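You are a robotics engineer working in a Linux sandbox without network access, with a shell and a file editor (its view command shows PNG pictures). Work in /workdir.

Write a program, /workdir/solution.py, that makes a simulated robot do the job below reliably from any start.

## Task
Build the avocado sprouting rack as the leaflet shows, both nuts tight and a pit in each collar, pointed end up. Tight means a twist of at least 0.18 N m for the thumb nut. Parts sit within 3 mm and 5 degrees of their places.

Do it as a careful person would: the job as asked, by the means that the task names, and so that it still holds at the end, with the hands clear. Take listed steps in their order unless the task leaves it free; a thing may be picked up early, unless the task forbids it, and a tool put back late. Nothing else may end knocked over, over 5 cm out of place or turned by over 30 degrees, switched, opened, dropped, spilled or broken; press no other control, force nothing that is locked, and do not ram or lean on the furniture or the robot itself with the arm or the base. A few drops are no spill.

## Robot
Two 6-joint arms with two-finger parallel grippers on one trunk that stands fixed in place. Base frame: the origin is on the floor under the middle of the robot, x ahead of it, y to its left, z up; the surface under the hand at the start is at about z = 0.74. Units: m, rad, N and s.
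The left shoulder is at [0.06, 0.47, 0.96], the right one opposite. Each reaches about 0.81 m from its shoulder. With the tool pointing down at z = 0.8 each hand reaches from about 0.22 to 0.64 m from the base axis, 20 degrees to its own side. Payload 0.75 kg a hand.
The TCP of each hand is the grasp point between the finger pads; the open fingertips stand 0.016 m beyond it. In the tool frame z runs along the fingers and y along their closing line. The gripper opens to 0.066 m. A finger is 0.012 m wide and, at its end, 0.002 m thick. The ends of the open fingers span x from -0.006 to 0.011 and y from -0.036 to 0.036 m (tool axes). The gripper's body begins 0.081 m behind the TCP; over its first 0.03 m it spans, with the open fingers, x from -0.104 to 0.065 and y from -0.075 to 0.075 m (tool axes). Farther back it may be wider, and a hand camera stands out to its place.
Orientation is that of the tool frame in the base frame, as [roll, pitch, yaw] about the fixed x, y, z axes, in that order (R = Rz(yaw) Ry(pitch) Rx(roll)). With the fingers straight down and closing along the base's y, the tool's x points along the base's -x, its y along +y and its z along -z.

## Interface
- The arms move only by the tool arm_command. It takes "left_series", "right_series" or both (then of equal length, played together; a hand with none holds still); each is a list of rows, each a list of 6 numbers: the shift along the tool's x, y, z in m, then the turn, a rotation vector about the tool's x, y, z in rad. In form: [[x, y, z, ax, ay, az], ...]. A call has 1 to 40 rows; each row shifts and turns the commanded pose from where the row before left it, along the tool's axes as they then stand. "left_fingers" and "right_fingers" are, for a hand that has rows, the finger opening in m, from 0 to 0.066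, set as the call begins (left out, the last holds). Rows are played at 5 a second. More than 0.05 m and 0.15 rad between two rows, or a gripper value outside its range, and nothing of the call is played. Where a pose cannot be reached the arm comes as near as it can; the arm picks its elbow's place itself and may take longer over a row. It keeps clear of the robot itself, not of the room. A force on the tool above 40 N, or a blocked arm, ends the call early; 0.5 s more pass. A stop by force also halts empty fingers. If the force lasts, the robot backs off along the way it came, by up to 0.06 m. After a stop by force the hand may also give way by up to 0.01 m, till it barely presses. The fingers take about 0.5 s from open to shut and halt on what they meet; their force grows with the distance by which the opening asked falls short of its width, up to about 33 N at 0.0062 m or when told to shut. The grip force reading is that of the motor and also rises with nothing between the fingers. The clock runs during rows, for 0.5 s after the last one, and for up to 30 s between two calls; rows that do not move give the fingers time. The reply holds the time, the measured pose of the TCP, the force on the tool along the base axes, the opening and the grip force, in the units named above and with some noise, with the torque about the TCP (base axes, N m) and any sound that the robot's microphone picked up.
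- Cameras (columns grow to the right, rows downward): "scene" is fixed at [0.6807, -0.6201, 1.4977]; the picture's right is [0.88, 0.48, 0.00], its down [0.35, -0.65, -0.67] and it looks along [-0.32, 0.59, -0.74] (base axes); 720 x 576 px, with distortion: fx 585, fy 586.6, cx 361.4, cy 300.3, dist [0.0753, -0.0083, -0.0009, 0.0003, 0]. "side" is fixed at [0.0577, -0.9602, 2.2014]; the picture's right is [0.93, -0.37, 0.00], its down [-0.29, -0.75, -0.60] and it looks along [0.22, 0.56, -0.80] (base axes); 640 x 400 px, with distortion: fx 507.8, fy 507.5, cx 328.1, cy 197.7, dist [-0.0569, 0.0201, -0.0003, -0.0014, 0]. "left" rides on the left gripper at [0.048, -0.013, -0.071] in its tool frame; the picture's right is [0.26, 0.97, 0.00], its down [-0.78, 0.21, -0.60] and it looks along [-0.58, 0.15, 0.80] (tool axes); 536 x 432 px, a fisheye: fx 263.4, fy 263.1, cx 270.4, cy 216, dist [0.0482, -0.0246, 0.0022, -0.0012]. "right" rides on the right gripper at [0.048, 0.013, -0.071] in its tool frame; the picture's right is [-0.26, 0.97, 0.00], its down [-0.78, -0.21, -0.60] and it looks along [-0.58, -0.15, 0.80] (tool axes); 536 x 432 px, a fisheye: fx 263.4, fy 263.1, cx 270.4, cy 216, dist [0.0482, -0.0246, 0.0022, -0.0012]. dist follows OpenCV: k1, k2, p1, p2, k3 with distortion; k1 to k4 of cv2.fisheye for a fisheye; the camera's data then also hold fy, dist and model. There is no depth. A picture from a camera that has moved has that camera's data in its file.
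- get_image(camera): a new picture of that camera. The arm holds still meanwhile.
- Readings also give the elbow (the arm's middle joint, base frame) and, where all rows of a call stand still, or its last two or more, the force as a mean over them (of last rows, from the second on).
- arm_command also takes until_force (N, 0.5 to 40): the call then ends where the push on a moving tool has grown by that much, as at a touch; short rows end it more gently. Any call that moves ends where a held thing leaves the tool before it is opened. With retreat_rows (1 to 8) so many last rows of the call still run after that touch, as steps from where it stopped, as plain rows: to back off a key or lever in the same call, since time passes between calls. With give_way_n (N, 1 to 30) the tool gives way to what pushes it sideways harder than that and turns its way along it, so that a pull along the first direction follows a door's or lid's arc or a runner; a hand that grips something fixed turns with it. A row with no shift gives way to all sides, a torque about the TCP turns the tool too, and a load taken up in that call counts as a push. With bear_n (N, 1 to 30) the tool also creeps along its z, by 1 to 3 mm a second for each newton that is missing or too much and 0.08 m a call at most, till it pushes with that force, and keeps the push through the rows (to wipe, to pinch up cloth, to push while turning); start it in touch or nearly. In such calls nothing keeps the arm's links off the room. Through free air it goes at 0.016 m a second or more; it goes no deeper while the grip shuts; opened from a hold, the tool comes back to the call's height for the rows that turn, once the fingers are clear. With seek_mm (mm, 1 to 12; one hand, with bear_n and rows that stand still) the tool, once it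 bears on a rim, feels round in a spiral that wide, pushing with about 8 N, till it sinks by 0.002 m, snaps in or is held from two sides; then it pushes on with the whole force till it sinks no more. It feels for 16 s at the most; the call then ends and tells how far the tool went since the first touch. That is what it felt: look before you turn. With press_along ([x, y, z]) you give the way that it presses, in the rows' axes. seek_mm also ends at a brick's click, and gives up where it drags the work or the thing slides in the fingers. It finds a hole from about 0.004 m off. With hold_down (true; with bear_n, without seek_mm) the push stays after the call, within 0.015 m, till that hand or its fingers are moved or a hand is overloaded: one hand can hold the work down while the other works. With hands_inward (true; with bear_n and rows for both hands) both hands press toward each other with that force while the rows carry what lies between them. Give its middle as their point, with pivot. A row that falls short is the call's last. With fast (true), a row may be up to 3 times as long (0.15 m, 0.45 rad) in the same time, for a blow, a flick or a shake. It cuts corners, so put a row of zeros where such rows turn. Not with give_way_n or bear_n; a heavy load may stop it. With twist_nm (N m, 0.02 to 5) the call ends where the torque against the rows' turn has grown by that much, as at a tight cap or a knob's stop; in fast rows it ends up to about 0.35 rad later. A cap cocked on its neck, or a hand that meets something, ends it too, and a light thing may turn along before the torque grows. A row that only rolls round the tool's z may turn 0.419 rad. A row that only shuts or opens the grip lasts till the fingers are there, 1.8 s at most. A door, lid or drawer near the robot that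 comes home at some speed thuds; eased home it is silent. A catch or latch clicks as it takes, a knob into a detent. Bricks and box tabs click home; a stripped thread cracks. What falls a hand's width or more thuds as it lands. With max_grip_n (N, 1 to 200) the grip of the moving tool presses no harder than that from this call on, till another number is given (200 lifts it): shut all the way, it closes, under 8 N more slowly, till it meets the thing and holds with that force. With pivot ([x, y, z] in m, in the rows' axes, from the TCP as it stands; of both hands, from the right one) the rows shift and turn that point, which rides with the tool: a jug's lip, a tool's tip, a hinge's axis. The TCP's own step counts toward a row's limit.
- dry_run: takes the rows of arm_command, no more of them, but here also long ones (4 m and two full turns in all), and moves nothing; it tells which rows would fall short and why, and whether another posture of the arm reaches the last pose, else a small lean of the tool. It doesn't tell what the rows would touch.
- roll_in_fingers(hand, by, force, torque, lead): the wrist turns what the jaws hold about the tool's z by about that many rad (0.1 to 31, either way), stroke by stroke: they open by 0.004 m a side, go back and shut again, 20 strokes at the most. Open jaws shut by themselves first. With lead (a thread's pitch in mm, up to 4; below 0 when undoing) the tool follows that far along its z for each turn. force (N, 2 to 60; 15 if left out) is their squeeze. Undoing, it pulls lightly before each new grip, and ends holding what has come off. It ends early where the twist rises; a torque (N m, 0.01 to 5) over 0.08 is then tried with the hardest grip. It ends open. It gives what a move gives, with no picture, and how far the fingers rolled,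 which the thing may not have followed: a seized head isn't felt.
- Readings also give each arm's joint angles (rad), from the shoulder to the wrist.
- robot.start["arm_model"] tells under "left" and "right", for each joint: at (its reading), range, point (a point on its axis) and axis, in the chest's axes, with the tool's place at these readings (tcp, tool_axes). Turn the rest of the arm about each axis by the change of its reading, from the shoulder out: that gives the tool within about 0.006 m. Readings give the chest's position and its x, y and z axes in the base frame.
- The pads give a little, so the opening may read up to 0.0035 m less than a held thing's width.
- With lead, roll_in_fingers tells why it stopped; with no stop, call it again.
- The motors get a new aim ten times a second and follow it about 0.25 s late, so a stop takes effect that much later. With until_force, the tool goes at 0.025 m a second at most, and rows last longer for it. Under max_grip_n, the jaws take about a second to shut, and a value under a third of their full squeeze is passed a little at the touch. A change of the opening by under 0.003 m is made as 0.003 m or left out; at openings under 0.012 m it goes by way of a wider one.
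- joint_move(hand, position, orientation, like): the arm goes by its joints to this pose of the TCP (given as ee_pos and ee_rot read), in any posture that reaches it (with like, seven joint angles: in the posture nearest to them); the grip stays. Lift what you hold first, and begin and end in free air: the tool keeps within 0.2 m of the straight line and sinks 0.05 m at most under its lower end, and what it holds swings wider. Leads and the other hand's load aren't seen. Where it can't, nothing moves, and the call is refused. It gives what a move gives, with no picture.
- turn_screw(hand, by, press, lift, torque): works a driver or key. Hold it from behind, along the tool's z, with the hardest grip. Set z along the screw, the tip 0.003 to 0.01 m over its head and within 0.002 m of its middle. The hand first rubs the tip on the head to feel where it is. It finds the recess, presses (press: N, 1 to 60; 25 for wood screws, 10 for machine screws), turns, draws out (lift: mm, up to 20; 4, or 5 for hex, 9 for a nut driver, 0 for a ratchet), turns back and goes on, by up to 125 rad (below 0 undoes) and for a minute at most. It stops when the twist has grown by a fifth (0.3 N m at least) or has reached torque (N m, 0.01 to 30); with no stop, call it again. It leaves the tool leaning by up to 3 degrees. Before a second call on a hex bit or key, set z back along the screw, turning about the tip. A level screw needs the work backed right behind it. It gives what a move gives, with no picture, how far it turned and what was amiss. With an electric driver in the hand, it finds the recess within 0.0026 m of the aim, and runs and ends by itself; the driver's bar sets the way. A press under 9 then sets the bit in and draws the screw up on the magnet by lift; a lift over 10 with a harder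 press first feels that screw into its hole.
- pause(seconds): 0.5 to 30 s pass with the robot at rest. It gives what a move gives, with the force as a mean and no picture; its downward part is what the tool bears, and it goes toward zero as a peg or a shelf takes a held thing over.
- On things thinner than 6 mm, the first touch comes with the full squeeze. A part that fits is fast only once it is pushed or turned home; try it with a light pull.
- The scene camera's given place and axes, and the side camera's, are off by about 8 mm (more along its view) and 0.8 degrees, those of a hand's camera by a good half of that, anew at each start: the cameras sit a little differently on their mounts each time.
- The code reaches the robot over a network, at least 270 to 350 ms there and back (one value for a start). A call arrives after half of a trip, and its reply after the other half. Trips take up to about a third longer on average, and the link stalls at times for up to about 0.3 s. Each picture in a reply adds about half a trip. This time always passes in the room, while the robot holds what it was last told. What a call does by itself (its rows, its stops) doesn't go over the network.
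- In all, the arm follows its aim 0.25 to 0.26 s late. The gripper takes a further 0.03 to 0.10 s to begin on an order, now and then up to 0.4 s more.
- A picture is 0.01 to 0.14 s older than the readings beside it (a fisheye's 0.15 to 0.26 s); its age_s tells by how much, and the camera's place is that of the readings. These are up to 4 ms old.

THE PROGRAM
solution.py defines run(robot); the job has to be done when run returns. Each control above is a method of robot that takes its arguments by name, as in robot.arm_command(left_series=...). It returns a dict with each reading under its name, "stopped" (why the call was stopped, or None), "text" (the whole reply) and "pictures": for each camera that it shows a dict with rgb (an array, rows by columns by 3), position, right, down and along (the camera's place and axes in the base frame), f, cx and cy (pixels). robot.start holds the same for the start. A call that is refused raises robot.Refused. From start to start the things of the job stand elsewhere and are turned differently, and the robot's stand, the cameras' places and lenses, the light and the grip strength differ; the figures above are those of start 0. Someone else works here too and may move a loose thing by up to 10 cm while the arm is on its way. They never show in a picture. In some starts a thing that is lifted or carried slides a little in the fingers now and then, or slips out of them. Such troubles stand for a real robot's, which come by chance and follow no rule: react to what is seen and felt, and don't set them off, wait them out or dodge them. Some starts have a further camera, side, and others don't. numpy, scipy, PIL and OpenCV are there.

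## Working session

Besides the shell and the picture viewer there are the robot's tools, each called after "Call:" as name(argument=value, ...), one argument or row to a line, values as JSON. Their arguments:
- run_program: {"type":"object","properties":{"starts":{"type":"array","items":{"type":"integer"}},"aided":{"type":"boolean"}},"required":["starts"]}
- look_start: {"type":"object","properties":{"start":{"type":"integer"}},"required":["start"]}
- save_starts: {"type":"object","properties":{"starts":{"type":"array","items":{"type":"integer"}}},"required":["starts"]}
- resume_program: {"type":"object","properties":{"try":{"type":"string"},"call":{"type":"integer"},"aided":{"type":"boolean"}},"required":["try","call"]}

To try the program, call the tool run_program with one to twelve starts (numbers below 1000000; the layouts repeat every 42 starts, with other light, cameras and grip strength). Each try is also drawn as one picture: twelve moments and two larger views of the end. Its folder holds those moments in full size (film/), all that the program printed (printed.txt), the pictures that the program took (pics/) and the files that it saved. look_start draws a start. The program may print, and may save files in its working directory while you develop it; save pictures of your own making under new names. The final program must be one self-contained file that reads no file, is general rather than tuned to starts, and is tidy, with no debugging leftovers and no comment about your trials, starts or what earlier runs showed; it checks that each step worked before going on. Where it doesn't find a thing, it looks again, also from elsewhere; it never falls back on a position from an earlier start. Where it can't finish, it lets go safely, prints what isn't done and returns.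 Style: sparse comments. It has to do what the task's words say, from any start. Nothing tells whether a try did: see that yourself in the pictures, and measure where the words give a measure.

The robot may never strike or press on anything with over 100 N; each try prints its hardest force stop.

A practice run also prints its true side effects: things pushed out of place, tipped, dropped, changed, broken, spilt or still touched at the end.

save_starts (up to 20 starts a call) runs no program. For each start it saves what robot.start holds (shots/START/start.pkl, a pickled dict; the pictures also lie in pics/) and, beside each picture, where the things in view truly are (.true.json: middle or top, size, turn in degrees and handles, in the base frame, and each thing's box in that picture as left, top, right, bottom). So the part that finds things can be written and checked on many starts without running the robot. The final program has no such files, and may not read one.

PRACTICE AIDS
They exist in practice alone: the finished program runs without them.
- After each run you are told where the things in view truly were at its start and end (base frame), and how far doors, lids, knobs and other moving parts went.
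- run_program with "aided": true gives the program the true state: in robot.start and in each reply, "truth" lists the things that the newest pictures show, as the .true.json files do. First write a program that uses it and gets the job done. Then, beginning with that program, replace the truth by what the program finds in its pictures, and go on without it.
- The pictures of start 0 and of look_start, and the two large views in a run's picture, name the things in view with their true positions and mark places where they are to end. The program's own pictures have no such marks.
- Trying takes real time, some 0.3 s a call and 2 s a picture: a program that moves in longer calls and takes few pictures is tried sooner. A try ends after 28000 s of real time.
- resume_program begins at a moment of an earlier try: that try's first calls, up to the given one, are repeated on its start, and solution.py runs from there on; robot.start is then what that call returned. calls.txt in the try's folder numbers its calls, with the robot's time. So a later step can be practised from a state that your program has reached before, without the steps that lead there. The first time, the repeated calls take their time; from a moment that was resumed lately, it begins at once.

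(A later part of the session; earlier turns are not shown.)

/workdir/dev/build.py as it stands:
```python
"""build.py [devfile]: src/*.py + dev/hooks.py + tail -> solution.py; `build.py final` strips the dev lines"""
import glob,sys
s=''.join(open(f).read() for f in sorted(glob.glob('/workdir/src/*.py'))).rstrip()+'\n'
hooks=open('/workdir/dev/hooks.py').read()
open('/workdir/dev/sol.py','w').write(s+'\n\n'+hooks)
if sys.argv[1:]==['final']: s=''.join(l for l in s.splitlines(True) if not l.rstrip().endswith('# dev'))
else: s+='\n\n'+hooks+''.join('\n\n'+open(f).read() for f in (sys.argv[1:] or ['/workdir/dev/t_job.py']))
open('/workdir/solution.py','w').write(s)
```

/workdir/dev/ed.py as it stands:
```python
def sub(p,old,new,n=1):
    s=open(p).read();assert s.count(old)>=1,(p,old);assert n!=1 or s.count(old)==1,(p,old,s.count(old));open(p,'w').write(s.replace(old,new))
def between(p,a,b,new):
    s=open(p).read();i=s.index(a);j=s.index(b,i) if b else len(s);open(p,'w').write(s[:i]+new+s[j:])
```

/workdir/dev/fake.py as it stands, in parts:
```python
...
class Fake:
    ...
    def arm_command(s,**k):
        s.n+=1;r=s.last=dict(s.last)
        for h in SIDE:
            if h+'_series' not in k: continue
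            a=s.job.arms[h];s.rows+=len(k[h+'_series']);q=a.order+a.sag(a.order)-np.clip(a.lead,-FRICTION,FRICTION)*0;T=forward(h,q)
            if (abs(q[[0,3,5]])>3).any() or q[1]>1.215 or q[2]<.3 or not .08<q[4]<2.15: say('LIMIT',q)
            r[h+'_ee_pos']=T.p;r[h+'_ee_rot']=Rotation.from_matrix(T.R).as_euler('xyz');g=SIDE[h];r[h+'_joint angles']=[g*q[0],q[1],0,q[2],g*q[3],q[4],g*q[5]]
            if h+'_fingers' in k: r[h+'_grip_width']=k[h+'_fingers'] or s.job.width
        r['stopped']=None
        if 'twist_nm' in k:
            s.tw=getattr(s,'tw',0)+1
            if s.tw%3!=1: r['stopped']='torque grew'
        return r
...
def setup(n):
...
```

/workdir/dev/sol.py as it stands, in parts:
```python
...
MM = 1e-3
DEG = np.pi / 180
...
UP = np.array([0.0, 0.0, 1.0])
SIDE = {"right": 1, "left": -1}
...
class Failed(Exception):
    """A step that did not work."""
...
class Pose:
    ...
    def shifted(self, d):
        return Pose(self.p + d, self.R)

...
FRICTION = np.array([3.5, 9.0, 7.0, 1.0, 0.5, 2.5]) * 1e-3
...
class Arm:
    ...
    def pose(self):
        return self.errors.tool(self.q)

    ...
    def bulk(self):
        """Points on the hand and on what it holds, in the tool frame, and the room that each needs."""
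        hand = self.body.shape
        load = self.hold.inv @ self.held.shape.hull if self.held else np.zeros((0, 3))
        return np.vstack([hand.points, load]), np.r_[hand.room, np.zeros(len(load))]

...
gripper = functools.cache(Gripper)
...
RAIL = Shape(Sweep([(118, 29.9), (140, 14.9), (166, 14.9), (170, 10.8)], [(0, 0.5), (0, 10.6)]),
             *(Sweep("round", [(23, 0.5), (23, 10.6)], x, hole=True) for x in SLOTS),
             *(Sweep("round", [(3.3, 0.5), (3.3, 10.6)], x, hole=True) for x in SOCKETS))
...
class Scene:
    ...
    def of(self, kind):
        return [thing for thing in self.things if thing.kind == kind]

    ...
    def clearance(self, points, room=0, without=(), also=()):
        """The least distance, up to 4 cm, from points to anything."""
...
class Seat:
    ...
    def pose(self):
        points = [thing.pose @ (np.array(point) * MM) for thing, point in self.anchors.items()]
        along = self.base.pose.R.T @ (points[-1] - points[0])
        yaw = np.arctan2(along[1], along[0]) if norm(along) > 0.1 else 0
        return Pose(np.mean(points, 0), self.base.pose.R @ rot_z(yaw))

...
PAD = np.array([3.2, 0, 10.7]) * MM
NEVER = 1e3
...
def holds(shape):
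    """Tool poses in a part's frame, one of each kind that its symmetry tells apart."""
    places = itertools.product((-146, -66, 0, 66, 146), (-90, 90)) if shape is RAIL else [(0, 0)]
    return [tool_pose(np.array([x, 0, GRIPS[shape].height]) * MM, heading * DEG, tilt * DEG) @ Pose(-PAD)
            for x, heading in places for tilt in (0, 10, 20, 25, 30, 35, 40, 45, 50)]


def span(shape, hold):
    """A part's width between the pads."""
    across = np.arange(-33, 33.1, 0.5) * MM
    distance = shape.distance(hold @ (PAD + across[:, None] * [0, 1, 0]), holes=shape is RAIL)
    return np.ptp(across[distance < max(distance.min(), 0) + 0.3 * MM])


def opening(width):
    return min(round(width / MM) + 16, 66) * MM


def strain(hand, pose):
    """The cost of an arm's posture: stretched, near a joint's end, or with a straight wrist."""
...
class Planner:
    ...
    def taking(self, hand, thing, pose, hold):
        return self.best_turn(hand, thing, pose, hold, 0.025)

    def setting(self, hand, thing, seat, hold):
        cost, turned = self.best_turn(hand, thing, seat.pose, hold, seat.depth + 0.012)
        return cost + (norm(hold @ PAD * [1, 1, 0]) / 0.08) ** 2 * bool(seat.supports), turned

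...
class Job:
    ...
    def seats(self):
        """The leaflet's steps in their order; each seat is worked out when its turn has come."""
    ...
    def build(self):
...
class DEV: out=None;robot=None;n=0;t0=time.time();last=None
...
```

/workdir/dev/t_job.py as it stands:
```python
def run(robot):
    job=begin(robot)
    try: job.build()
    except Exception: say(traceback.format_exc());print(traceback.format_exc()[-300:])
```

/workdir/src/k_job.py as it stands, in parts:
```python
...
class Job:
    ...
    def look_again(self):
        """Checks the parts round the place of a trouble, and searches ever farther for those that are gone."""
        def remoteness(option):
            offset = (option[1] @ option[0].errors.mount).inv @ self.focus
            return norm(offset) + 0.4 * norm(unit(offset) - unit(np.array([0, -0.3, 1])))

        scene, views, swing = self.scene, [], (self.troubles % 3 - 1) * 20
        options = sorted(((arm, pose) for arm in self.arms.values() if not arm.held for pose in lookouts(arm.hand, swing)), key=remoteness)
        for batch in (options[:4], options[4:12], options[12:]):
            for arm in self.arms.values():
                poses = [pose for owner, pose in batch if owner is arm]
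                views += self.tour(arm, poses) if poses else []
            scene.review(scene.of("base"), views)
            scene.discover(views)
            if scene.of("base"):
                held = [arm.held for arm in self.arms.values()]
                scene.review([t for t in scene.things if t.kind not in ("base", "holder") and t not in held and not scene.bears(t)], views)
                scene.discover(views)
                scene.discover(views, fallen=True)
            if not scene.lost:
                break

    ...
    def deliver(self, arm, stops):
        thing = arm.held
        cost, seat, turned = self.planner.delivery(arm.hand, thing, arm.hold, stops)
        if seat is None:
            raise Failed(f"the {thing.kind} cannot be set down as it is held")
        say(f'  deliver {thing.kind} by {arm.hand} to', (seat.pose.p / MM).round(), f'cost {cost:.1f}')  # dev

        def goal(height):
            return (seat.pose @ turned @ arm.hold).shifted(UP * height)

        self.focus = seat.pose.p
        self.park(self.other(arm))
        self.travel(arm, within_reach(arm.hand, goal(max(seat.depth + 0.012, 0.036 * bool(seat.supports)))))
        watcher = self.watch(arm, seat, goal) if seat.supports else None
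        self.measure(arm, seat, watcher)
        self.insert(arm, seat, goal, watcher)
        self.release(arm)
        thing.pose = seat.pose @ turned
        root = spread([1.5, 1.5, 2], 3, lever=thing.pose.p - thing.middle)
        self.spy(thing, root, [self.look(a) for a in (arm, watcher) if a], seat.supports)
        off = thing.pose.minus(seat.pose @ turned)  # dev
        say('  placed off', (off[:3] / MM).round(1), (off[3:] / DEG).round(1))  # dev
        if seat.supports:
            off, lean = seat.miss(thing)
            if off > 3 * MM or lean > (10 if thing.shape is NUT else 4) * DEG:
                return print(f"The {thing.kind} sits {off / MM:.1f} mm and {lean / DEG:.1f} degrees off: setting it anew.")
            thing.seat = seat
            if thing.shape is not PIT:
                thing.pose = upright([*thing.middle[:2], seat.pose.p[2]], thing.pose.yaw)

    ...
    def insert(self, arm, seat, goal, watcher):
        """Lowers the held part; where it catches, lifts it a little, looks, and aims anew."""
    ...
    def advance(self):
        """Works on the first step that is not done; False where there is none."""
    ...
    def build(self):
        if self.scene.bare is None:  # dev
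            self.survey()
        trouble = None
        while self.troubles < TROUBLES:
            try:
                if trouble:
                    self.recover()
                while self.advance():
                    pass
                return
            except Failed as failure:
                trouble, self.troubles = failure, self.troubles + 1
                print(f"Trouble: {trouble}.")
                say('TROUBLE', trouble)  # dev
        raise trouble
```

View /workdir/tmp/a.png

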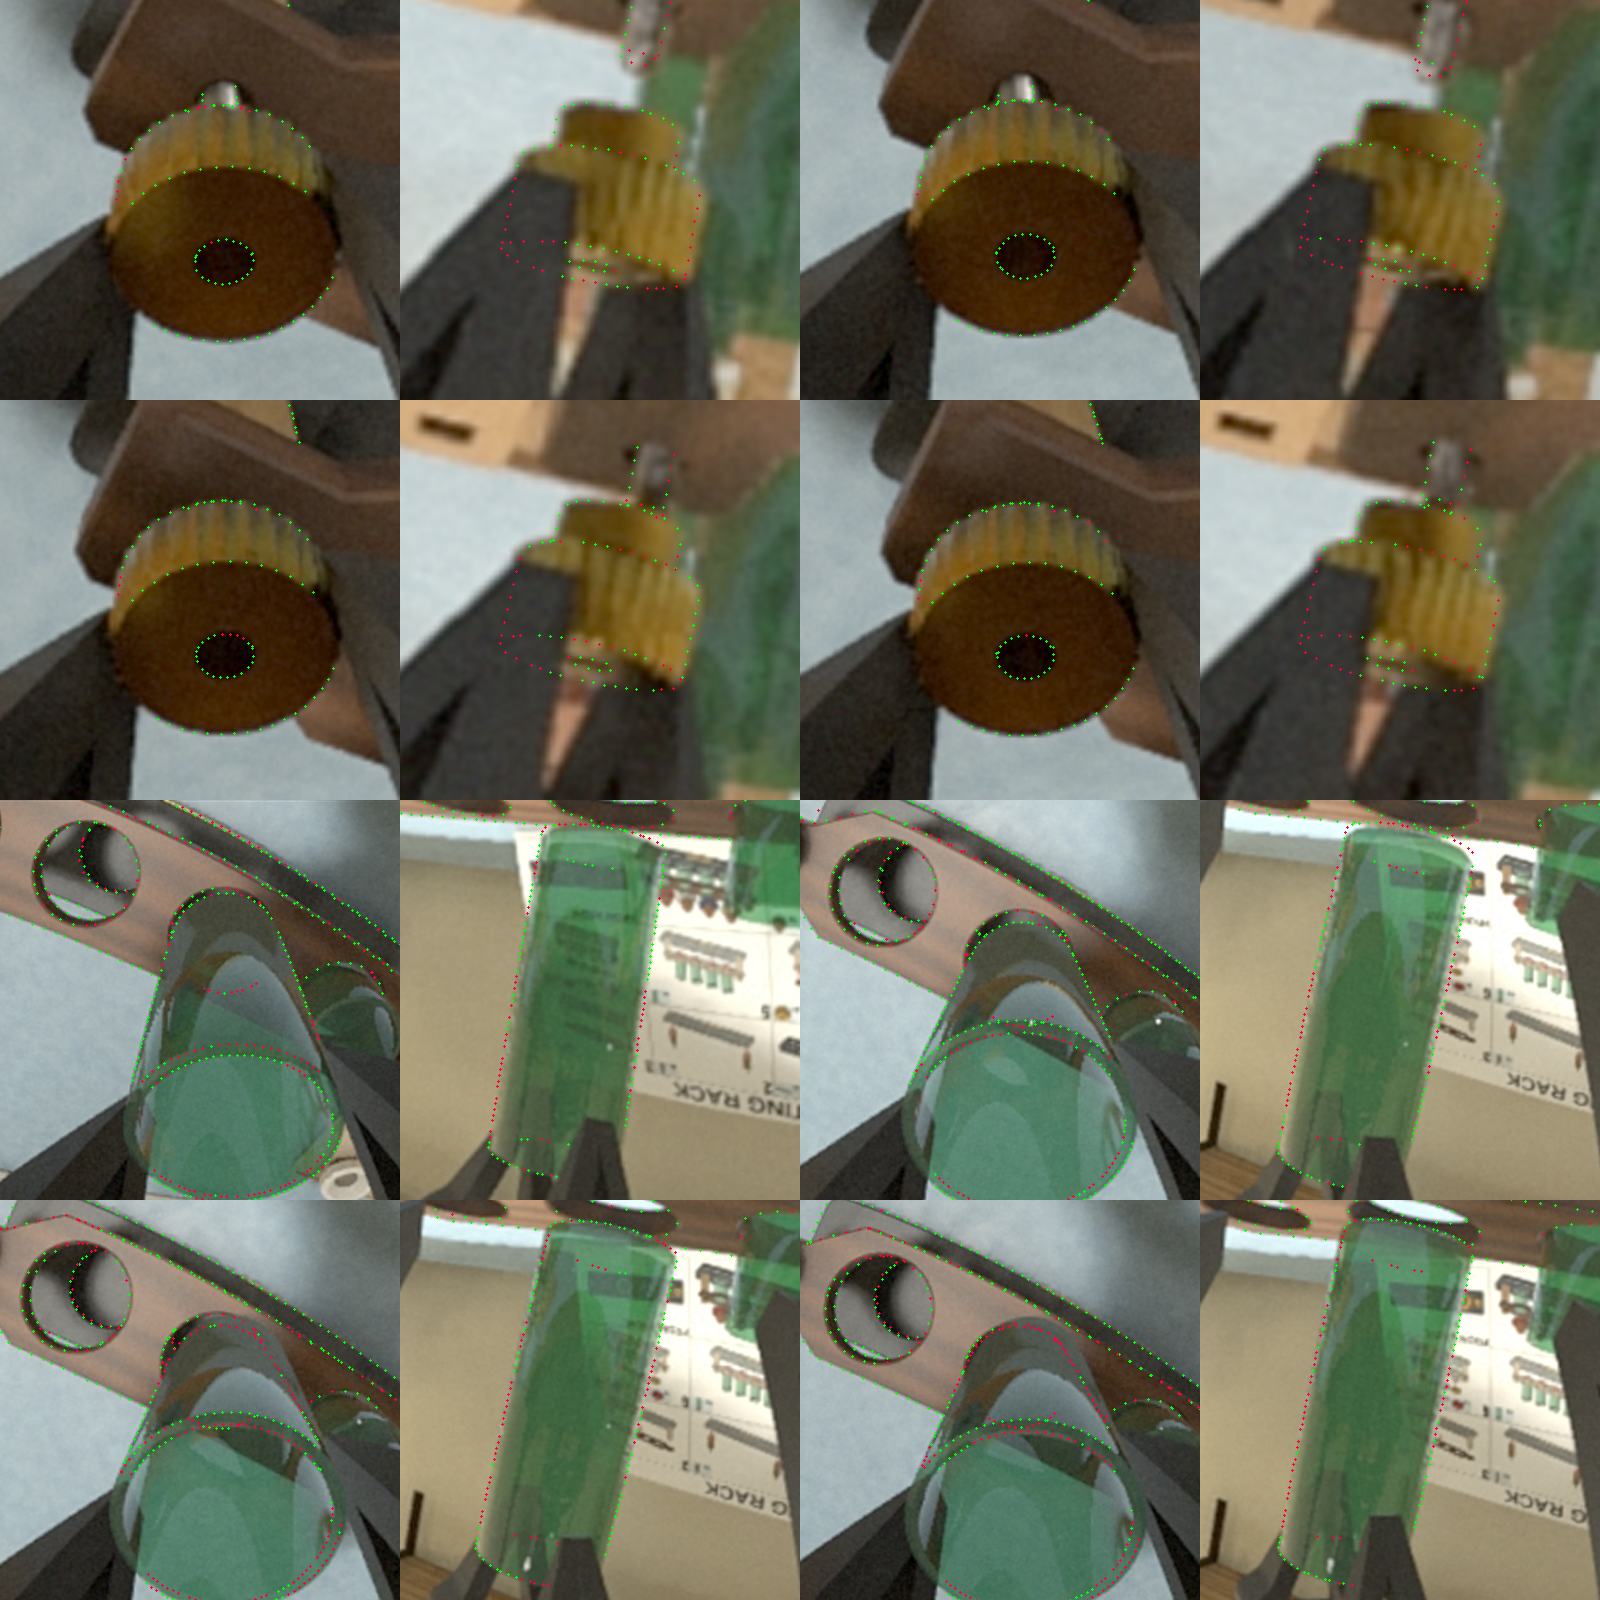

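```bash
cd /workdir/dev; sed -i "s/        r\['stopped'\]=None/        r['stopped']=None/" fake.py; time OMP_NUM_THREADS=1 python3 fake.py 7 15 3 8 12 19 2 0 | cut -c1-420
```

```text
7  ok 28s calls 350 rows 3693 minslack -1 poR:0/4.3 poL:10/0.3 poR:0/0.0 raR:10/8.1 nuR:40/3.6 nuR:0/0.0 vaR:30/2.0 vaR:20/0.7 vaR:10/0.2 vaR:0/0.0 yeL:10/0.2 blL:20/0.8 whL:30/2.3 reL:20/5.8 reR:20/0.8 piL:20/4.6 piL:30/6.4 piL:0/3.3 piL:20/7.6 piR:0/2.9 left tilt 0 arc 260 | right tilt 0 arc 260
15  FAIL 2s calls 50 rows 518 minslack 2 poR:0/6.3 poL:30/2.3 poR:10/0.2 TROUBLE no hand can bring a rail to its place
3  ok 20s calls 372 rows 3834 minslack 0 poR:0/5.0 poL:20/1.0 poR:0/0.0 raR:30/8.4 nuR:40/3.4 nuR:0/0.0 vaR:30/1.9 vaR:20/0.7 vaR:10/0.2 vaR:10/0.2 yeL:25/1.1 blL:35/2.6 whL:35/7.8 whR:10/0.2 reL:10/4.6 reR:10/0.3 piL:35/6.8 piL:10/7.8 piR:10/3.5 piL:20/5.1 piL:25/8.2 piR:0/2.8 left tilt 10 arc 140 | right tilt 0 arc 260
8  ok 18s calls 386 rows 3843 minslack -1 poR:40/4.9 poR:0/0.0 raR:30/7.6 nuR:30/1.8 nuR:0/0.0 vaR:25/1.1 vaR:20/0.7 vaR:10/0.2 vaR:10/0.2 yeL:30/2.4 blL:10/4.7 blR:10/0.3 whL:40/10.2 whR:0/0.2 reL:10/4.9 reR:10/0.3 piL:10/7.8 piR:10/3.6 piL:10/7.6 piR:0/3.4 piL:30/6.3 piL:25/8.8 piR:0/2.8 left tilt 20 arc 100 | right tilt 0 arc 260
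12  ok 21s calls 374 rows 3789 minslack -1 poR:25/3.0 poR:0/0.0 raR:10/5.5 nuR:25/1.3 nuR:0/0.1 vaR:20/0.7 vaR:10/0.2 vaR:0/0.0 vaR:0/0.0 yeL:30/1.7 blR:35/3.1 whL:25/6.2 whR:10/0.2 reL:10/4.6 reR:10/0.2 piL:10/7.5 piR:0/2.9 piL:10/7.4 piR:0/2.7 piL:30/5.8 piL:20/7.5 piR:0/2.7 left tilt 20 arc 110 | right tilt 0 arc 260
19  ok 18s calls 375 rows 3821 minslack 0 poR:45/5.6 poR:0/0.0 raR:30/7.8 nuR:35/2.5 nuR:0/0.0 vaR:30/1.5 vaR:20/0.7 vaR:10/0.2 vaR:10/0.2 yeL:30/1.8 blL:40/4.6 whL:35/8.4 whR:10/0.2 reL:10/4.6 reR:10/0.3 piL:10/8.2 piR:10/4.0 piL:20/7.7 piR:0/3.0 piL:30/6.0 piL:25/8.7 piR:0/2.8 left tilt 25 arc 120 | right tilt 0 arc 260
2  ok 18s calls 348 rows 3595 minslack -1 poR:10/4.4 poL:10/0.2 poR:10/0.4 raL:25/6.8 nuR:10/5.2 nuL:10/0.6 nuR:10/0.2 vaR:10/4.3 vaL:10/0.2 vaR:45/4.0 vaR:30/2.1 vaR:20/0.8 yeL:0/0.0 blL:10/0.3 whL:20/0.7 reL:30/1.9 piL:0/3.3 piL:20/4.6 piL:0/2.7 piL:30/5.9 left tilt 0 arc 260 | right tilt 0 arc 260
Trouble: no hand can bring a rail to its place.
0  ok 24s calls 324 rows 3310 minslack -1 poR:0/4.1 poL:0/0.0 poR:0/0.0 raR:25/7.1 nuR:40/3.7 nuR:0/0.0 vaR:30/1.8 vaR:20/0.7 vaR:10/0.2 vaR:0/0.0 yeL:0/0.0 blL:10/0.3 whL:25/1.1 reL:35/3.2 piL:10/3.6 piL:25/5.2 piL:0/2.7 piL:35/7.3 left tilt 0 arc 260 | right tilt 0 arc 260
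real	1m23.087s
user	2m29.188s
sys	0m0.359s
```

```bash
cd /workdir/dev; cat > z4.py <<'E'
from fake import *
n=int(sys.argv[1]);sol.FRICTION[:]=1e-6
J,R=setup(n);sol.DEV.out=open('/dev/null','w')
for k in ('base','rail'): t=J.scene.of(k)[0];print(k,t.pose.p,t.pose.yaw/DEG)
try: J.build()
except SystemError: pass
name,seat=[x for x in itertools.islice(J.seats(),3)][-1];rail=J.scene.of('rail')[0];P=J.planner
for hand in SIDE:
    for h in holds(RAIL):
        a=P.taking(hand,rail,rail.pose,h)[0];b=P.setting(hand,rail,seat,h)[0]
        tool=rail.pose@h;bulk=gripper(round(opening(span(RAIL,h))/MM))
        s1,s2=strain(hand,tool),strain(hand,tool.shifted(UP*.025))
        if max(s1,s2)<NEVER: print(hand,((h@PAD)/MM).round(),round(h.yaw/DEG),round(180-h.lean/DEG),f'{a:.1f} {b:.1f} strain {s1:.1f} {s2:.1f} gap {J.scene.clearance(tool@bulk.points,bulk.room,[rail])/MM:.1f}',span(RAIL,h))
E
python3 z4.py 15
```

```text
base [ 0.55 -0.09  0.74] -86.0
rail [ 0.65 -0.09  0.74] -90.0
Trouble: no hand can bring a rail to its place.
right [66.  0. 10.] -90 30 1000.0 1.5 strain 2.9 2.3 gap -1.0 0.02
right [66.  0. 10.] -90 35 1000.0 1.8 strain 1.8 1.3 gap -6.8 0.02
right [66.  0. 10.] -90 40 1000.0 2.1 strain 1.5 1.0 gap -10.5 0.02
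right [66.  0. 10.] -90 45 1000.0 2.6 strain 1.3 0.9 gap -10.2 0.02
right [66.  0. 10.] -90 50 1000.0 3.0 strain 1.3 0.8 gap -12.8 0.02
right [146.   0.  10.] -90 20 1000.0 3.7 strain 1.6 1.2 gap -13.9 0.048
right [146.   0.  10.] -90 25 1000.0 3.9 strain 0.9 0.6 gap -12.3 0.048
right [146.   0.  10.] -90 30 1000.0 4.1 strain 0.6 0.3 gap -13.7 0.048
right [146.   0.  10.] -90 35 1000.0 4.6 strain 0.5 0.2 gap -14.0 0.048
right [146.   0.  10.] -90 40 1000.0 5.4 strain 0.5 0.4 gap -12.9 0.048
right [146.   0.  10.] -90 45 1000.0 6.0 strain 0.8 0.7 gap -14.0 0.048
right [146.   0.  10.] -90 50 1000.0 6.3 strain 0.8 0.8 gap -15.0 0.048
```

```bash
cd /workdir; python3 - <<'E'
import sys;sys.path.insert(0,'dev')
from ed import *
p='src/k_job.py'
sub(p,'''                return print(f"The {thing.kind} sits {off / MM:.1f} mm and {lean / DEG:.1f} degrees off: setting it anew.")
''','''                self.troubles += 0.5
                return print(f"The {thing.kind} sits {off / MM:.1f} mm and {lean / DEG:.1f} degrees off: setting it anew.")
''')
sub(p,'''                while self.advance():
                    pass
                return
''','''                    trouble = None
                if not self.advance():
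                    return
''')
sub(p,"        raise trouble\n","        raise trouble or Failed('too many troubles')\n")
sub(p,'(self.troubles % 3 - 1) * 20','(int(self.troubles) % 3 - 1) * 20')
sub('dev/t_job.py','print(traceback.format_exc()[-300:])','print(traceback.format_exc()[-100:])')
E
python3 dev/build.py; (while true; do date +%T; free -m | sed -n 2p; ps -eo rss,pcpu,cmd --sort=-rss | head -4 | cut -c1-100; sleep 120; done > tmp/mon.txt 2>&1 &)
```

```text
(no output)
```

Call:
run_program(
  starts=[3,4,5,6,8,9],
  aided=true,
)

```text
start 3: the program ran to its end; ended at 509 s after 203 calls; force stops 0; side effects: none; picture: runs/028_start3/film.png
truly, at the start (base frame, m): slate rack base middle [0.494, -0.083, 0.751], turned -91.0 degrees; walnut rail middle [0.641, -0.097, 0.746], turned -80.0 degrees; rack post middle [0.459, -0.349, 0.797], turned -89.0 degrees; rack post middle [0.46, -0.429, 0.797], turned -89.0 degrees; glass vase middle [0.539, -0.345, 0.799], turned 1.0 degrees; yellow pit collar middle [0.578, 0.182, 0.754], turned -2.0 degrees; avocado pit middle [0.428, 0.272, 0.766], turned -2.0 degrees; glass vase middle [0.54, -0.43, 0.799], turned 1.0 degrees; blue pit collar middle [0.414, 0.188, 0.754], turned -2.0 degrees; avocado pit middle [0.503, 0.27, 0.766], turned -2.0 degrees; glass vase middle [0.624, -0.344, 0.799], turned 1.0 degrees; white pit collar middle [0.669, 0.186, 0.754], turned -55.0 degrees; avocado pit middle [0.578, 0.267, 0.766], turned -2.0 degrees; glass vase middle [0.625, -0.429, 0.799], turned 1.0 degrees; red pit collar middle [0.496, 0.185, 0.754], turned -2.0 degrees; avocado pit middle [0.653, 0.265, 0.766], turned -2.0 degrees
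truly, at the end (base frame, m): slate rack base middle [0.494, -0.083, 0.751], turned -91.0 degrees; walnut rail middle [0.682, -0.13, 0.746], turned -78.0 degrees; rack post middle [0.497, 0.069, 0.795], turned 89.0 degrees; rack post middle [0.493, -0.235, 0.795], turned -90.0 degrees; glass vase middle [0.539, -0.345, 0.799], turned 1.0 degrees; yellow pit collar middle [0.578, 0.182, 0.754], turned -2.0 degrees; avocado pit middle [0.428, 0.272, 0.766], turned -2.0 degrees; glass vase middle [0.54, -0.43, 0.799], turned 1.0 degrees; blue pit collar middle [0.414, 0.188, 0.754], turned -2.0 degrees; avocado pit middle [0.503, 0.27, 0.766], turned -2.0 degrees; glass vase middle [0.624, -0.344, 0.799], turned 1.0 degrees; white pit collar middle [0.669, 0.186, 0.754], turned -55.0 degrees; avocado pit middle [0.578, 0.267, 0.766], turned -2.0 degrees; glass vase middle [0.625, -0.429, 0.799], turned 1.0 degrees; red pit collar middle [0.496, 0.185, 0.754], turned -2.0 degrees; avocado pit middle [0.653, 0.265, 0.766], turned -2.0 degrees
Trouble: the rail is not where it should be.
Trouble: the rail is not where it should be.
Trouble: the rail is not where it should be.
Trouble: the rail is not where it should be.
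"the {thing.kind} is not where it should be")
<run_path>.Failed: the rail is not where it should be

start 4: the program ran to its end; ended at 1856 s after 729 calls; force stops 1, the hardest at 50 N; side effects: sprout rail is still touched; picture: runs/028_start4/film.png
truly, at the start (base frame, m): slate rack base middle [0.482, -0.028, 0.751], turned -95.0 degrees; walnut rail middle [0.603, -0.033, 0.746], turned -87.0 degrees; rack post middle [0.419, -0.294, 0.797], turned -94.0 degrees; rack post middle [0.414, -0.373, 0.797], turned -94.0 degrees; glass vase middle [0.499, -0.296, 0.799], turned -4.0 degrees; yellow pit collar middle [0.555, 0.257, 0.754], turned 170.0 degrees; avocado pit middle [0.4, 0.329, 0.766], turned -2.0 degrees; glass vase middle [0.493, -0.381, 0.799], turned -4.0 degrees; blue pit collar middle [0.387, 0.245, 0.754], turned -2.0 degrees; avocado pit middle [0.475, 0.326, 0.766], turned -2.0 degrees; glass vase middle [0.578, -0.282, 0.799], turned 61.0 degrees; white pit collar middle [0.632, 0.235, 0.754], turned -2.0 degrees; avocado pit middle [0.55, 0.324, 0.766], turned -2.0 degrees; glass vase middle [0.578, -0.387, 0.799], turned -4.0 degrees; red pit collar middle [0.469, 0.242, 0.754], turned -2.0 degrees; avocado pit middle [0.625, 0.321, 0.766], turned -2.0 degrees
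truly, at the end (base frame, m): slate rack base middle [0.482, -0.028, 0.751], turned -95.0 degrees; walnut rail middle [0.486, -0.028, 0.828], turned -95.0 degrees; rack post middle [0.497, 0.123, 0.796], turned 83.0 degrees; rack post middle [0.472, -0.18, 0.796], turned -97.0 degrees; glass vase middle [0.499, -0.296, 0.799], turned -4.0 degrees; yellow pit collar middle [0.555, 0.257, 0.754], turned 170.0 degrees; avocado pit middle [0.4, 0.329, 0.766], turned -2.0 degrees; glass vase middle [0.493, -0.381, 0.799], turned -4.0 degrees; blue pit collar middle [0.387, 0.245, 0.754], turned -2.0 degrees; avocado pit middle [0.475, 0.326, 0.766], turned -2.0 degrees; glass vase middle [0.578, -0.282, 0.799], turned 61.0 degrees; white pit collar middle [0.632, 0.235, 0.754], turned -2.0 degrees; avocado pit middle [0.55, 0.324, 0.766], turned -2.0 degrees; glass vase middle [0.578, -0.387, 0.799], turned -4.0 degrees; red pit collar middle [0.469, 0.242, 0.754], turned -2.0 degrees; avocado pit middle [0.625, 0.321, 0.766], turned -2.0 degrees
Trouble: the nut is not where it should be.
Trouble: no hand can bring a post to its place.
Trouble: no hand can bring a post to its place.
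Trouble: the right arm stopped in row 8 (right hand): the force on the tool passed its limit at 50 N (the readings are from after the stop); the commanded pose is now the measured one.
ts limit at 50 N (the readings are from after the stop); the commanded pose is now the measured one

start 5: the program ran to its end; ended at 1134 s after 483 calls; force stops 0; side effects: sprout vase0 is still touched; picture: runs/028_start5/film.png
truly, at the start (base frame, m): slate rack base middle [0.402, 0.019, 0.751], turned -88.0 degrees; walnut rail middle [0.522, 0.017, 0.746], turned -91.0 degrees; rack post middle [0.381, -0.24, 0.797], turned -87.0 degrees; rack post middle [0.384, -0.32, 0.797], turned -87.0 degrees; glass vase middle [0.46, -0.233, 0.799], turned 3.0 degrees; yellow pit collar middle [0.482, 0.277, 0.754], turned 3.0 degrees; avocado pit middle [0.325, 0.354, 0.766], turned 3.0 degrees; glass vase middle [0.464, -0.318, 0.799], turned 3.0 degrees; blue pit collar middle [0.319, 0.268, 0.754], turned 3.0 degrees; avocado pit middle [0.4, 0.357, 0.766], turned 3.0 degrees; glass vase middle [0.545, -0.229, 0.799], turned 3.0 degrees; white pit collar middle [0.564, 0.281, 0.754], turned 3.0 degrees; avocado pit middle [0.475, 0.361, 0.766], turned 3.0 degrees; glass vase middle [0.549, -0.314, 0.799], turned 3.0 degrees; red pit collar middle [0.4, 0.272, 0.754], turned 3.0 degrees; avocado pit middle [0.549, 0.365, 0.766], turned 3.0 degrees
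truly, at the end (base frame, m): slate rack base middle [0.402, 0.019, 0.751], turned -88.0 degrees; walnut rail middle [0.402, 0.019, 0.828], turned -88.0 degrees; rack post middle [0.398, 0.171, 0.796], turned 90.0 degrees; rack post middle [0.407, -0.133, 0.796], turned -91.0 degrees; glass vase middle [0.401, 0.121, 0.927], turned 67.0 degrees; yellow pit collar middle [0.482, 0.277, 0.754], turned 3.0 degrees; avocado pit middle [0.325, 0.354, 0.766], turned 3.0 degrees; glass vase middle [0.464, -0.318, 0.799], turned 3.0 degrees; blue pit collar middle [0.319, 0.268, 0.754], turned 3.0 degrees; avocado pit middle [0.4, 0.357, 0.766], turned 3.0 degrees; glass vase middle [0.545, -0.229, 0.799], turned 3.0 degrees; white pit collar middle [0.564, 0.281, 0.754], turned 3.0 degrees; avocado pit middle [0.475, 0.361, 0.766], turned 3.0 degrees; glass vase middle [0.549, -0.314, 0.799], turned 3.0 degrees; red pit collar middle [0.4, 0.272, 0.754], turned 3.0 degrees; avocado pit middle [0.549, 0.365, 0.766], turned 3.0 degrees
Trouble: the base is not where it should be.
Trouble: the base is not where it should be.
Trouble: the base is not where it should be.
Trouble: the left hand finds no free way.
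e NoWay(f"the {arm.hand} hand finds no free way")
<run_path>.NoWay: the left hand finds no free way

start 6: the program ran to its end; ended at 1636 s after 629 calls; force stops 0; side effects: none; picture: runs/028_start6/film.png
truly, at the start (base frame, m): slate rack base middle [0.4, 0.014, 0.751], turned -100.0 degrees; walnut rail middle [0.533, 0.036, 0.746], turned -95.0 degrees; rack post middle [0.373, -0.236, 0.797], turned -90.0 degrees; rack post middle [0.373, -0.316, 0.797], turned -90.0 degrees; glass vase middle [0.453, -0.233, 0.799], turned 0.0 degrees; yellow pit collar middle [0.489, 0.275, 0.754], turned -84.0 degrees; avocado pit middle [0.343, 0.376, 0.766], turned 2.0 degrees; glass vase middle [0.453, -0.318, 0.799], turned 0.0 degrees; blue pit collar middle [0.335, 0.291, 0.754], turned 2.0 degrees; avocado pit middle [0.418, 0.378, 0.766], turned 2.0 degrees; glass vase middle [0.521, -0.232, 0.799], turned -154.0 degrees; white pit collar middle [0.579, 0.283, 0.754], turned -15.0 degrees; avocado pit middle [0.493, 0.38, 0.766], turned 2.0 degrees; glass vase middle [0.538, -0.318, 0.799], turned 0.0 degrees; red pit collar middle [0.417, 0.293, 0.754], turned 2.0 degrees; avocado pit middle [0.568, 0.382, 0.766], turned 2.0 degrees
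truly, at the end (base frame, m): slate rack base middle [0.4, 0.012, 0.751], turned -100.0 degrees; walnut rail middle [0.4, 0.013, 0.828], turned -100.0 degrees; rack post middle [0.427, 0.162, 0.796], turned 77.0 degrees; rack post middle [0.372, -0.137, 0.796], turned -13.0 degrees; glass vase middle [0.302, 0.035, 0.795], turned 124.0 degrees; yellow pit collar middle [0.489, 0.275, 0.754], turned -84.0 degrees; avocado pit middle [0.343, 0.376, 0.766], turned 2.0 degrees; glass vase middle [0.453, -0.318, 0.799], turned 0.0 degrees; blue pit collar middle [0.335, 0.291, 0.754], turned 2.0 degrees; avocado pit middle [0.418, 0.378, 0.766], turned 2.0 degrees; glass vase middle [0.521, -0.232, 0.799], turned -154.0 degrees; white pit collar middle [0.579, 0.283, 0.754], turned -15.0 degrees; avocado pit middle [0.493, 0.38, 0.766], turned 2.0 degrees; glass vase middle [0.538, -0.318, 0.799], turned 0.0 degrees; red pit collar middle [0.417, 0.293, 0.754], turned 2.0 degrees; avocado pit middle [0.568, 0.382, 0.766], turned 2.0 degrees
Trouble: the base is not where it should be.
Trouble: no hand can bring a post to its place.
Trouble: no hand can bring a post to its place.
Trouble: no hand can bring a post to its place.
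 hand can bring a {name[0]} to its place")
<run_path>.Failed: no hand can bring a post to its place

start 8: the program ran to its end; ended at 1827 s after 701 calls; force stops 0; side effects: none; picture: runs/028_start8/film.png
truly, at the start (base frame, m): slate rack base middle [0.504, -0.128, 0.751], turned -87.0 degrees; walnut rail middle [0.655, -0.138, 0.746], turned -94.0 degrees; rack post middle [0.48, -0.394, 0.797], turned -92.0 degrees; rack post middle [0.478, -0.474, 0.797], turned -92.0 degrees; glass vase middle [0.56, -0.394, 0.799], turned -2.0 degrees; yellow pit collar middle [0.603, 0.141, 0.754], turned 7.0 degrees; avocado pit middle [0.44, 0.208, 0.766], turned 7.0 degrees; glass vase middle [0.558, -0.479, 0.799], turned -2.0 degrees; blue pit collar middle [0.44, 0.122, 0.754], turned 7.0 degrees; avocado pit middle [0.515, 0.217, 0.766], turned 7.0 degrees; glass vase middle [0.645, -0.396, 0.799], turned -2.0 degrees; white pit collar middle [0.684, 0.151, 0.754], turned 7.0 degrees; avocado pit middle [0.589, 0.225, 0.766], turned 7.0 degrees; glass vase middle [0.642, -0.481, 0.799], turned -2.0 degrees; red pit collar middle [0.521, 0.132, 0.754], turned 7.0 degrees; avocado pit middle [0.664, 0.234, 0.766], turned 7.0 degrees
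truly, at the end (base frame, m): slate rack base middle [0.503, -0.128, 0.751], turned -87.0 degrees; walnut rail middle [0.502, -0.128, 0.829], turned -87.0 degrees; rack post middle [0.495, 0.023, 0.796], turned 91.0 degrees; rack post middle [0.51, -0.28, 0.796], turned -90.0 degrees; glass vase middle [0.56, -0.394, 0.799], turned -2.0 degrees; yellow pit collar middle [0.603, 0.141, 0.754], turned 7.0 degrees; avocado pit middle [0.44, 0.208, 0.766], turned 7.0 degrees; glass vase middle [0.557, -0.479, 0.799], turned -2.0 degrees; blue pit collar middle [0.44, 0.122, 0.754], turned 7.0 degrees; avocado pit middle [0.515, 0.217, 0.766], turned 7.0 degrees; glass vase middle [0.645, -0.396, 0.799], turned -2.0 degrees; white pit collar middle [0.684, 0.151, 0.754], turned 7.0 degrees; avocado pit middle [0.589, 0.225, 0.766], turned 7.0 degrees; glass vase middle [0.642, -0.481, 0.799], turned -2.0 degrees; red pit collar middle [0.521, 0.132, 0.754], turned 7.0 degrees; avocado pit middle [0.664, 0.234, 0.766], turned 7.0 degrees
Trouble: the right arm stopped in row 9 (right hand): the held thing left the tool; the commanded pose is now the measured one.
Trouble: no hand can bring a post to its place.
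Trouble: no hand can bring a post to its place.
Trouble: no hand can bring a post to its place.
 hand can bring a {name[0]} to its place")
<run_path>.Failed: no hand can bring a post to its place

start 9: the program ran to its end; ended at 1472 s after 641 calls; force stops 0; side effects: none; picture: runs/028_start9/film.png
truly, at the start (base frame, m): slate rack base middle [0.45, -0.033, 0.751], turned -86.0 degrees; walnut rail middle [0.57, -0.02, 0.746], turned -90.0 degrees; rack post middle [0.395, -0.287, 0.797], turned -90.0 degrees; rack post middle [0.395, -0.367, 0.797], turned -90.0 degrees; glass vase middle [0.475, -0.284, 0.799], turned 0.0 degrees; yellow pit collar middle [0.478, 0.239, 0.754], turned 3.0 degrees; avocado pit middle [0.32, 0.316, 0.766], turned 3.0 degrees; glass vase middle [0.475, -0.369, 0.799], turned 0.0 degrees; blue pit collar middle [0.315, 0.23, 0.754], turned 3.0 degrees; avocado pit middle [0.395, 0.32, 0.766], turned 3.0 degrees; glass vase middle [0.56, -0.284, 0.799], turned 0.0 degrees; white pit collar middle [0.56, 0.244, 0.754], turned 3.0 degrees; avocado pit middle [0.47, 0.324, 0.766], turned 3.0 degrees; glass vase middle [0.56, -0.369, 0.799], turned 0.0 degrees; red pit collar middle [0.396, 0.235, 0.754], turned 3.0 degrees; avocado pit middle [0.545, 0.328, 0.766], turned 3.0 degrees
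truly, at the end (base frame, m): slate rack base middle [0.451, -0.033, 0.751], turned -86.0 degrees; walnut rail middle [0.451, -0.033, 0.829], turned -86.0 degrees; rack post middle [0.44, 0.118, 0.796], turned 1.0 degrees; rack post middle [0.461, -0.185, 0.796], turned -89.0 degrees; glass vase middle [0.475, -0.284, 0.799], turned 0.0 degrees; yellow pit collar middle [0.478, 0.239, 0.754], turned 3.0 degrees; avocado pit middle [0.32, 0.316, 0.766], turned 3.0 degrees; glass vase middle [0.475, -0.369, 0.799], turned 0.0 degrees; blue pit collar middle [0.315, 0.23, 0.754], turned 3.0 degrees; avocado pit middle [0.395, 0.32, 0.766], turned 3.0 degrees; glass vase middle [0.56, -0.284, 0.799], turned 0.0 degrees; white pit collar middle [0.56, 0.244, 0.754], turned 3.0 degrees; avocado pit middle [0.47, 0.324, 0.766], turned 3.0 degrees; glass vase middle [0.56, -0.369, 0.799], turned 0.0 degrees; red pit collar middle [0.396, 0.235, 0.754], turned 3.0 degrees; avocado pit middle [0.545, 0.328, 0.766], turned 3.0 degrees
Trouble: the right arm stopped in row 6 (right hand): the held thing left the tool; the commanded pose is now the measured one.
Trouble: the nut is not where it should be.
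Trouble: no hand can bring a post to its place.
Trouble: no hand can bring a post to its place.
 hand can bring a {name[0]} to its place")
<run_path>.Failed: no hand can bring a post to its place
```

```bash
cd /workdir; pkill -f "sleep 120"; pkill -f "while true" ; tail -20 tmp/mon.txt; cat > dev/brief.sh <<'E'
#!/bin/bash
# brief.sh run [from] [to]
awk -v a=${2:-0} -v b=${3:-99999} '/--- checkpoint/{on=($3>=a && $3<b)} on' /workdir/runs/$1*/out.txt | grep -v "settled\|route\|align\|^  File\|^    [~^]\|shut" | cut -c1-${W:-190}
E
chmod +x dev/brief.sh; for s in 3 4 5 6 8 9; do echo == $s; grep -h "^pick\|TROUBLE\|lost\|found\|heard\|tighten\|gap\|placed" runs/028_start$s/out.txt | cut -c1-100 | sed 's/ \+/ /g' | tr '\n' ';' | sed 's/;pick/\npick/g; s/;tighten/\ntighten/g'; echo; done
```

```text
Mem:            3984         583        3041          13         592        3400
  RSS %CPU CMD
04:44:33
Mem:            3984         519        3103          13         595        3465
  RSS %CPU CMD
04:46:33
Mem:            3984         482        2568          13        1167        3502
  RSS %CPU CMD
14008  0.3 /process_api --firecracker-init --addr 0.0.0.0:2024 --max-ws-buffer-size 32768 --block-lo
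 5164  0.0 bash /dev/fd/3
Terminated                 sleep 120
04:46:38
Mem:            3984         404        2657          13        1155        3579
== 3
pick post by right cost 5.0 tilt 0 heading 0; placed off [1.2 3.8 2.3] [ 0.2 -0.3 -0.7]
pick post by left cost 1.0 tilt 20 heading -91; gap [ 0.6 -0.6 1.2]; placed off [ 0.2 -0.1 0.4] [ 0.4 0.3 -0.6]
pick post by right cost 0.0 tilt 0 heading -0; gap [-0.1 0.7 1.8]; placed off [0. 0.8 1.1] [ 0.4 -0.3 0.4]
pick rail by right cost 9.1 tilt 35 heading 10;TROUBLE the rail is not where it should be
pick rail by right cost 9.1 tilt 35 heading 10;TROUBLE the rail is not where it should be
pick rail by right cost 9.1 tilt 35 heading 10;TROUBLE the rail is not where it should be
pick rail by right cost 9.1 tilt 35 heading 10;TROUBLE the rail is not where it should be;
== 4
pick post by right cost 4.3 tilt 0 heading -3; placed off [-0.2 -0.7 1. ] [-0.3 -0.9 -0.9]
pick post by left cost 0.2 tilt 10 heading -96; gap [-0.2 -0.2 1.4]; placed off [-0.3 -0.1 0.9] [ 0. -0. 0.6]
pick post by right cost 0.0 tilt 0 heading -4; gap [0.2 0.4 1.4]; placed off [0. 1.4 1.4] [ 0.6 -0.5 0.2]
pick rail by right cost 9.9 tilt 35 heading 3; gap [0.3 1.4 0.6 2.5 1.3 3.3]; gap [0.7 0.5 0.7 0.9 0.5 3.4]; gap [1.4 0.2 0.9 0.9 0.2 3.3]; gap [ 1.2 0.9 0.9 -0. 1. 2.7]; placed off [-0.9 1.1 1.1] [-0.2 -0.7 -0.3]
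pick nut by right cost 5.0 tilt 0 heading 26; placed off [2.2 0.3 1.5] [ 0.3 -0.9 0.2]
pick nut by left cost 0.2 tilt 10 heading -80; gap [ 3.3 -2.6 3.6]; gap [ 0.6 -0.7 0. ]; placed off [-0.4 -0.2 -0. ] [-0.1 1.1 0.4]
tighten by left tilt 0 arc 260
pick nut by right cost 0.0 tilt 0 heading 30; gap [-0.7 -0.1 0.4]; placed off [-1.5 -0.1 -0.2] [-2. 1.1 0.9]
tighten by right tilt 0 arc 260;TROUBLE the nut is not where it should be; lost base [479. -28. 701.] 0.15260930229764452 427 0.630653938115456; found base [483. -31. 738.] 1 0.5067044522484384 0.7282426973465875; lost rail [489. -29. 887.] 0.13800761609899315 512 0.2007901127400877; lost nut [ 496. -204. 899.] 0.18194693532859554 162 0.05555447055544394; lost post [ 491. -204. 745.] 0.18141354011311903 162 0.023459255757200075; lost nut [485. 145. 910.] 0.12948925884313134 163 0.05607806020340539; found post [ 601. -550. 752.] 91 0.42479778394884593 0.5951256785147196;TROUBLE no hand can bring a post to its place; found nut [608. 181. 742.] 0 0.4330060172158982 0.5007024834398827; found nut [529. 263. 754.] 89 0.42301130438617085 0.47610578843762236; lost post [478. 142. 751.] 0.1762827650939751 187 0.06455497351483892; lost nut [608. 181. 742.] 0.17089589961344667 97 0.048117414297730796; lost nut [529. 263. 754.] 0.23117149903298118 172 0.38248866248635804;TROUBLE no hand can bring a post to its place; found post [ 471. -183. 742.] 2 0.46115590704218895 0.5945589988731114
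pick post by right cost 4.3 tilt 0 heading -6;TROUBLE the right arm stopped in row 8 (right hand): the force on the tool passed its limit at 50 N ;
== 5
pick post by right cost 4.1 tilt 0 heading 3; placed off [-1.1 1.5 0.3] [0.2 0.3 0.6]
pick post by left cost 0.0 tilt 0 heading -87; gap [-0.3 -0.3 2.2]; placed off [-0.3 0.1 1.5] [ 0.5 0.5 -0.9]
pick post by right cost 0.0 tilt 0 heading 4; gap [ 0.8 1.2 14.3]; gap [-0.5 -0.2 1.4]; placed off [-0.3 0.1 0.4] [0.4 0.1 0.5]
pick rail by left cost 5.7 tilt 20 heading -1; gap [-0.6 -0.1 1.9 0.1 -0. 0.7]; placed off [-0.2 0.2 1.4] [ 0.3 -0.5 0. ]
pick nut by right cost 4.6 tilt 0 heading 43; placed off [ 0.7 0.2 -0.5] [-2.9 -0.7 -0.4]
pick nut by left cost 0.6 tilt 0 heading -43; gap [-1. 1.4 0.1]; placed off [-0. 0.4 0.3] [2.9 0.2 0.5]
tighten by left tilt 0 arc 260
pick nut by right cost 0.1 tilt 0 heading 27; gap [-0.1 0.1 0.1]; placed off [ 0.3 -0.7 -0.8] [-3.1 1.1 0.3]
tighten by right tilt 0 arc 260
pick vase by right cost 3.0 tilt 40 heading -11;TROUBLE the base is not where it should be;TROUBLE the base is not where it should be;TROUBLE the base is not where it should be;TROUBLE the left hand finds no free way;
== 6
pick post by right cost 4.0 tilt 0 heading 0; placed off [1.5 2.7 2. ] [-0.1 0.7 0.6]
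pick post by left cost 0.0 tilt 0 heading -100; gap [ 0.1 -1.1 14. ]; gap [-0.3 -0.8 2.2]; placed off [-0.3 -0.6 0.9] [-0.4 0.2 0.7]
pick post by right cost 0.0 tilt 0 heading 0; gap [-0.2 -0.4 1.3]; placed off [0.5 0. 0.6] [-0.4 -0.5 -0.3]
pick rail by left cost 6.0 tilt 20 heading -5; gap [ 0.7 -1.3 2.4 -0.2 -1.2 1.9]; placed off [-0.5 -0.5 1.7] [-0. -0.4 -0.2]
pick nut by right cost 4.5 tilt 0 heading 45; placed off [-0.1 -1. 0.9] [ 0.6 1.8 -1.8]
pick nut by left cost 0.2 tilt 0 heading -12; gap [-1. 0.3 0.3]; placed off [-0.5 1.3 0.3] [ 3.6 0.3 -1.5]
tighten by left tilt 0 arc 260
pick nut by right cost 0.1 tilt 0 heading 34; gap [-0.9 -0.2 -0.2]; placed off [-0.5 0.5 -0.1] [-1. 1.9 -0.2]
tighten by right tilt 0 arc 260
pick vase by right cost 2.8 tilt 40 heading -16;TROUBLE the base is not where it should be; lost rail [392. 15. 817.] 0.2660747360730397 443 0.5618063637989653; lost nut [426. 194. 830.] 0.19914473067598865 148 0.019914623892097826; lost post [424. 196. 737.] 0.13644015018721206 394 0.017203179909416888; placed off [ 0.7 1.2 -1.6] [ 1.4 -0.6 5.4];TROUBLE no hand can bring a post to its place; lost base [394. 11. 726.] 0.18694150460287745 928 0.4160235835369751; found base [393. 11. 737.] 1 0.4382123162999665 0.5638915697881702; lost vase [291. 39. 736.] 0.28231090367212996 683 0.7467917907615327; found vase [295. 34. 738.] 0 0.69353139796012 0.7833710251341287; lost nut [ 341. -453. 873.] 0.07243168616667156 177 0.01716360791879223; found post [ 617. -499. 754.] 93 0.47490483509445663 0.5527375610438094;TROUBLE no hand can bring a post to its place; lost post [ 338. -473. 743.] 0.05593975616946395 203 2.652155242155727e-09;TROUBLE no hand can bring a post to its place;
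== 8
pick post by right cost 5.1 tilt 45 heading -92; gap [ 5.3 2.9 17.2]; gap [-0.3 0.6 1.5]; placed off [-0.3 0.3 1.5] [ 0.3 -0.3 -0.4]
pick post by right cost 0.0 tilt 0 heading -2; gap [0.3 0.1 0.8]; placed off [0.4 0.3 1.1] [ 0.3 -0.6 -1. ]
pick rail by right cost 7.6 tilt 30 heading -3; gap [0.4 0.3 1.8 0.6 0.3 2.2]; gap [-1.8 0.6 1.6 -0.5 0.6 2. ]; placed off [-1.6 0.8 1.6] [ 0. -0.8 0.2]
pick nut by right cost 1.9 tilt 30 heading 74; gap [-0.2 -0.1 0. ]; placed off [-0.1 0.6 -0.2] [-0.2 0.9 0.7]
tighten by left tilt 25 arc 120
pick nut by right cost 0.0 tilt 0 heading -30; gap [-0.2 0.1 -0.3]; placed off [-0.2 -0.6 -1.2] [-2.2 0.2 -0.2]
tighten by right tilt 0 arc 260;TROUBLE the right arm stopped in row 9 (right hand): the held thing left the tool; the commanded pos; lost nut [ 511. -289. 831.] 0.2966362932921261 118 0.6562353901989496; lost base [ 501. -124. 746.] 0.24996869154072382 138 0.8320481981882395; found base [ 501. -126. 737.] 1 0.6018252279204712 0.8637571127157476; lost rail [ 503. -125. 802.] 0.18495631313240804 368 0.5719414192864636; lost post [ 510. -307. 744.] 0.24284929912275294 215 3.267205603158931e-05; lost nut [490. 51. 813.] 0.22453368026975357 146 0.05223229452079277;TROUBLE no hand can bring a post to its place; lost post [493. 54. 741.] 0.23352950178697596 308 0.07003290792576995;TROUBLE no hand can bring a post to its place;TROUBLE no hand can bring a post to its place;
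== 9
pick post by right cost 4.2 tilt 0 heading -0; placed off [-0.2 -3.9 -1.2] [-0.1 -0.2 0.8]
pick post by left cost 0.1 tilt 0 heading -85; gap [ 0.8 -0.8 15.4]; gap [-0.4 -1. 15.4]; gap [ 0.1 -0.4 14.4]; gap [-0.2 0.5 1.6]; placed off [0.1 0.5 1. ] [ 0.4 -0.6 0.4]
pick post by right cost 0.0 tilt 0 heading 0; gap [0.1 0.2 1.8]; placed off [0.2 0.6 1.5] [ 0.5 -0.7 0.5]
pick rail by right cost 8.3 tilt 25 heading -0; gap [-1.1 0.7 1.9 -0.4 0.8 2.3]; gap [-1.3 0.4 1.4 -0. 0.5 1.9]; gap [-1.5 0.1 1.4 -0.1 0.2 1.9]; gap [-1.5 0.8 1.5 -0.1 1. 1.7]; placed off [-1.1 0.9 1.4] [ 0.1 -0.7 0.1]
pick nut by right cost 4.3 tilt 40 heading -46; gap [ 2.4 -0.6 4.7]; gap [0.1 0.1 0.2]; placed off [-0.3 0.5 0.6] [-1. 0.3 -1.2]
tighten by left tilt 0 arc 260
pick nut by right cost 0.1 tilt 0 heading 29; gap [ 0.3 0.3 -0.2]; placed off [-1.3 0.4 -0.4] [0.4 2.5 0.7]
tighten by right tilt 0 arc 260;TROUBLE the right arm stopped in row 6 (right hand): the held thing left the tool; the commanded pos; lost nut [ 458. -197. 833.] 0.27813197994760025 110 0.6856362365013392; found nut [469. 212. 748.] 0 0.5340551537176899 0.45939439804282467
pick nut by left cost 11.7 tilt 0 heading 16;TROUBLE the nut is not where it should be; lost nut [469. 212. 748.] 0.17995996940443695 93 0.34002257597348; lost base [446. -30. 744.] 0.21406119323829295 134 0.7721639187659725; found base [444. -36. 739.] 1 0.5956836712076836 0.8245801111967801; lost rail [445. -35. 807.] 0.20852596075430316 406 0.47318134876729107; lost nut [434. 156. 818.] 0.2330706896248721 182 0.029478380379636144; lost post [434. 155. 744.] 0.23755701741574595 283 0.002796689877036252; found post [ 624. -549. 752.] 93 0.44193084182099657 0.49906588324202805;TROUBLE no hand can bring a post to its place; lost post [ 454. -229. 744.] 0.2603512776546079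 232 0.17837632523380031;TROUBLE no hand can bring a post to its place;
```

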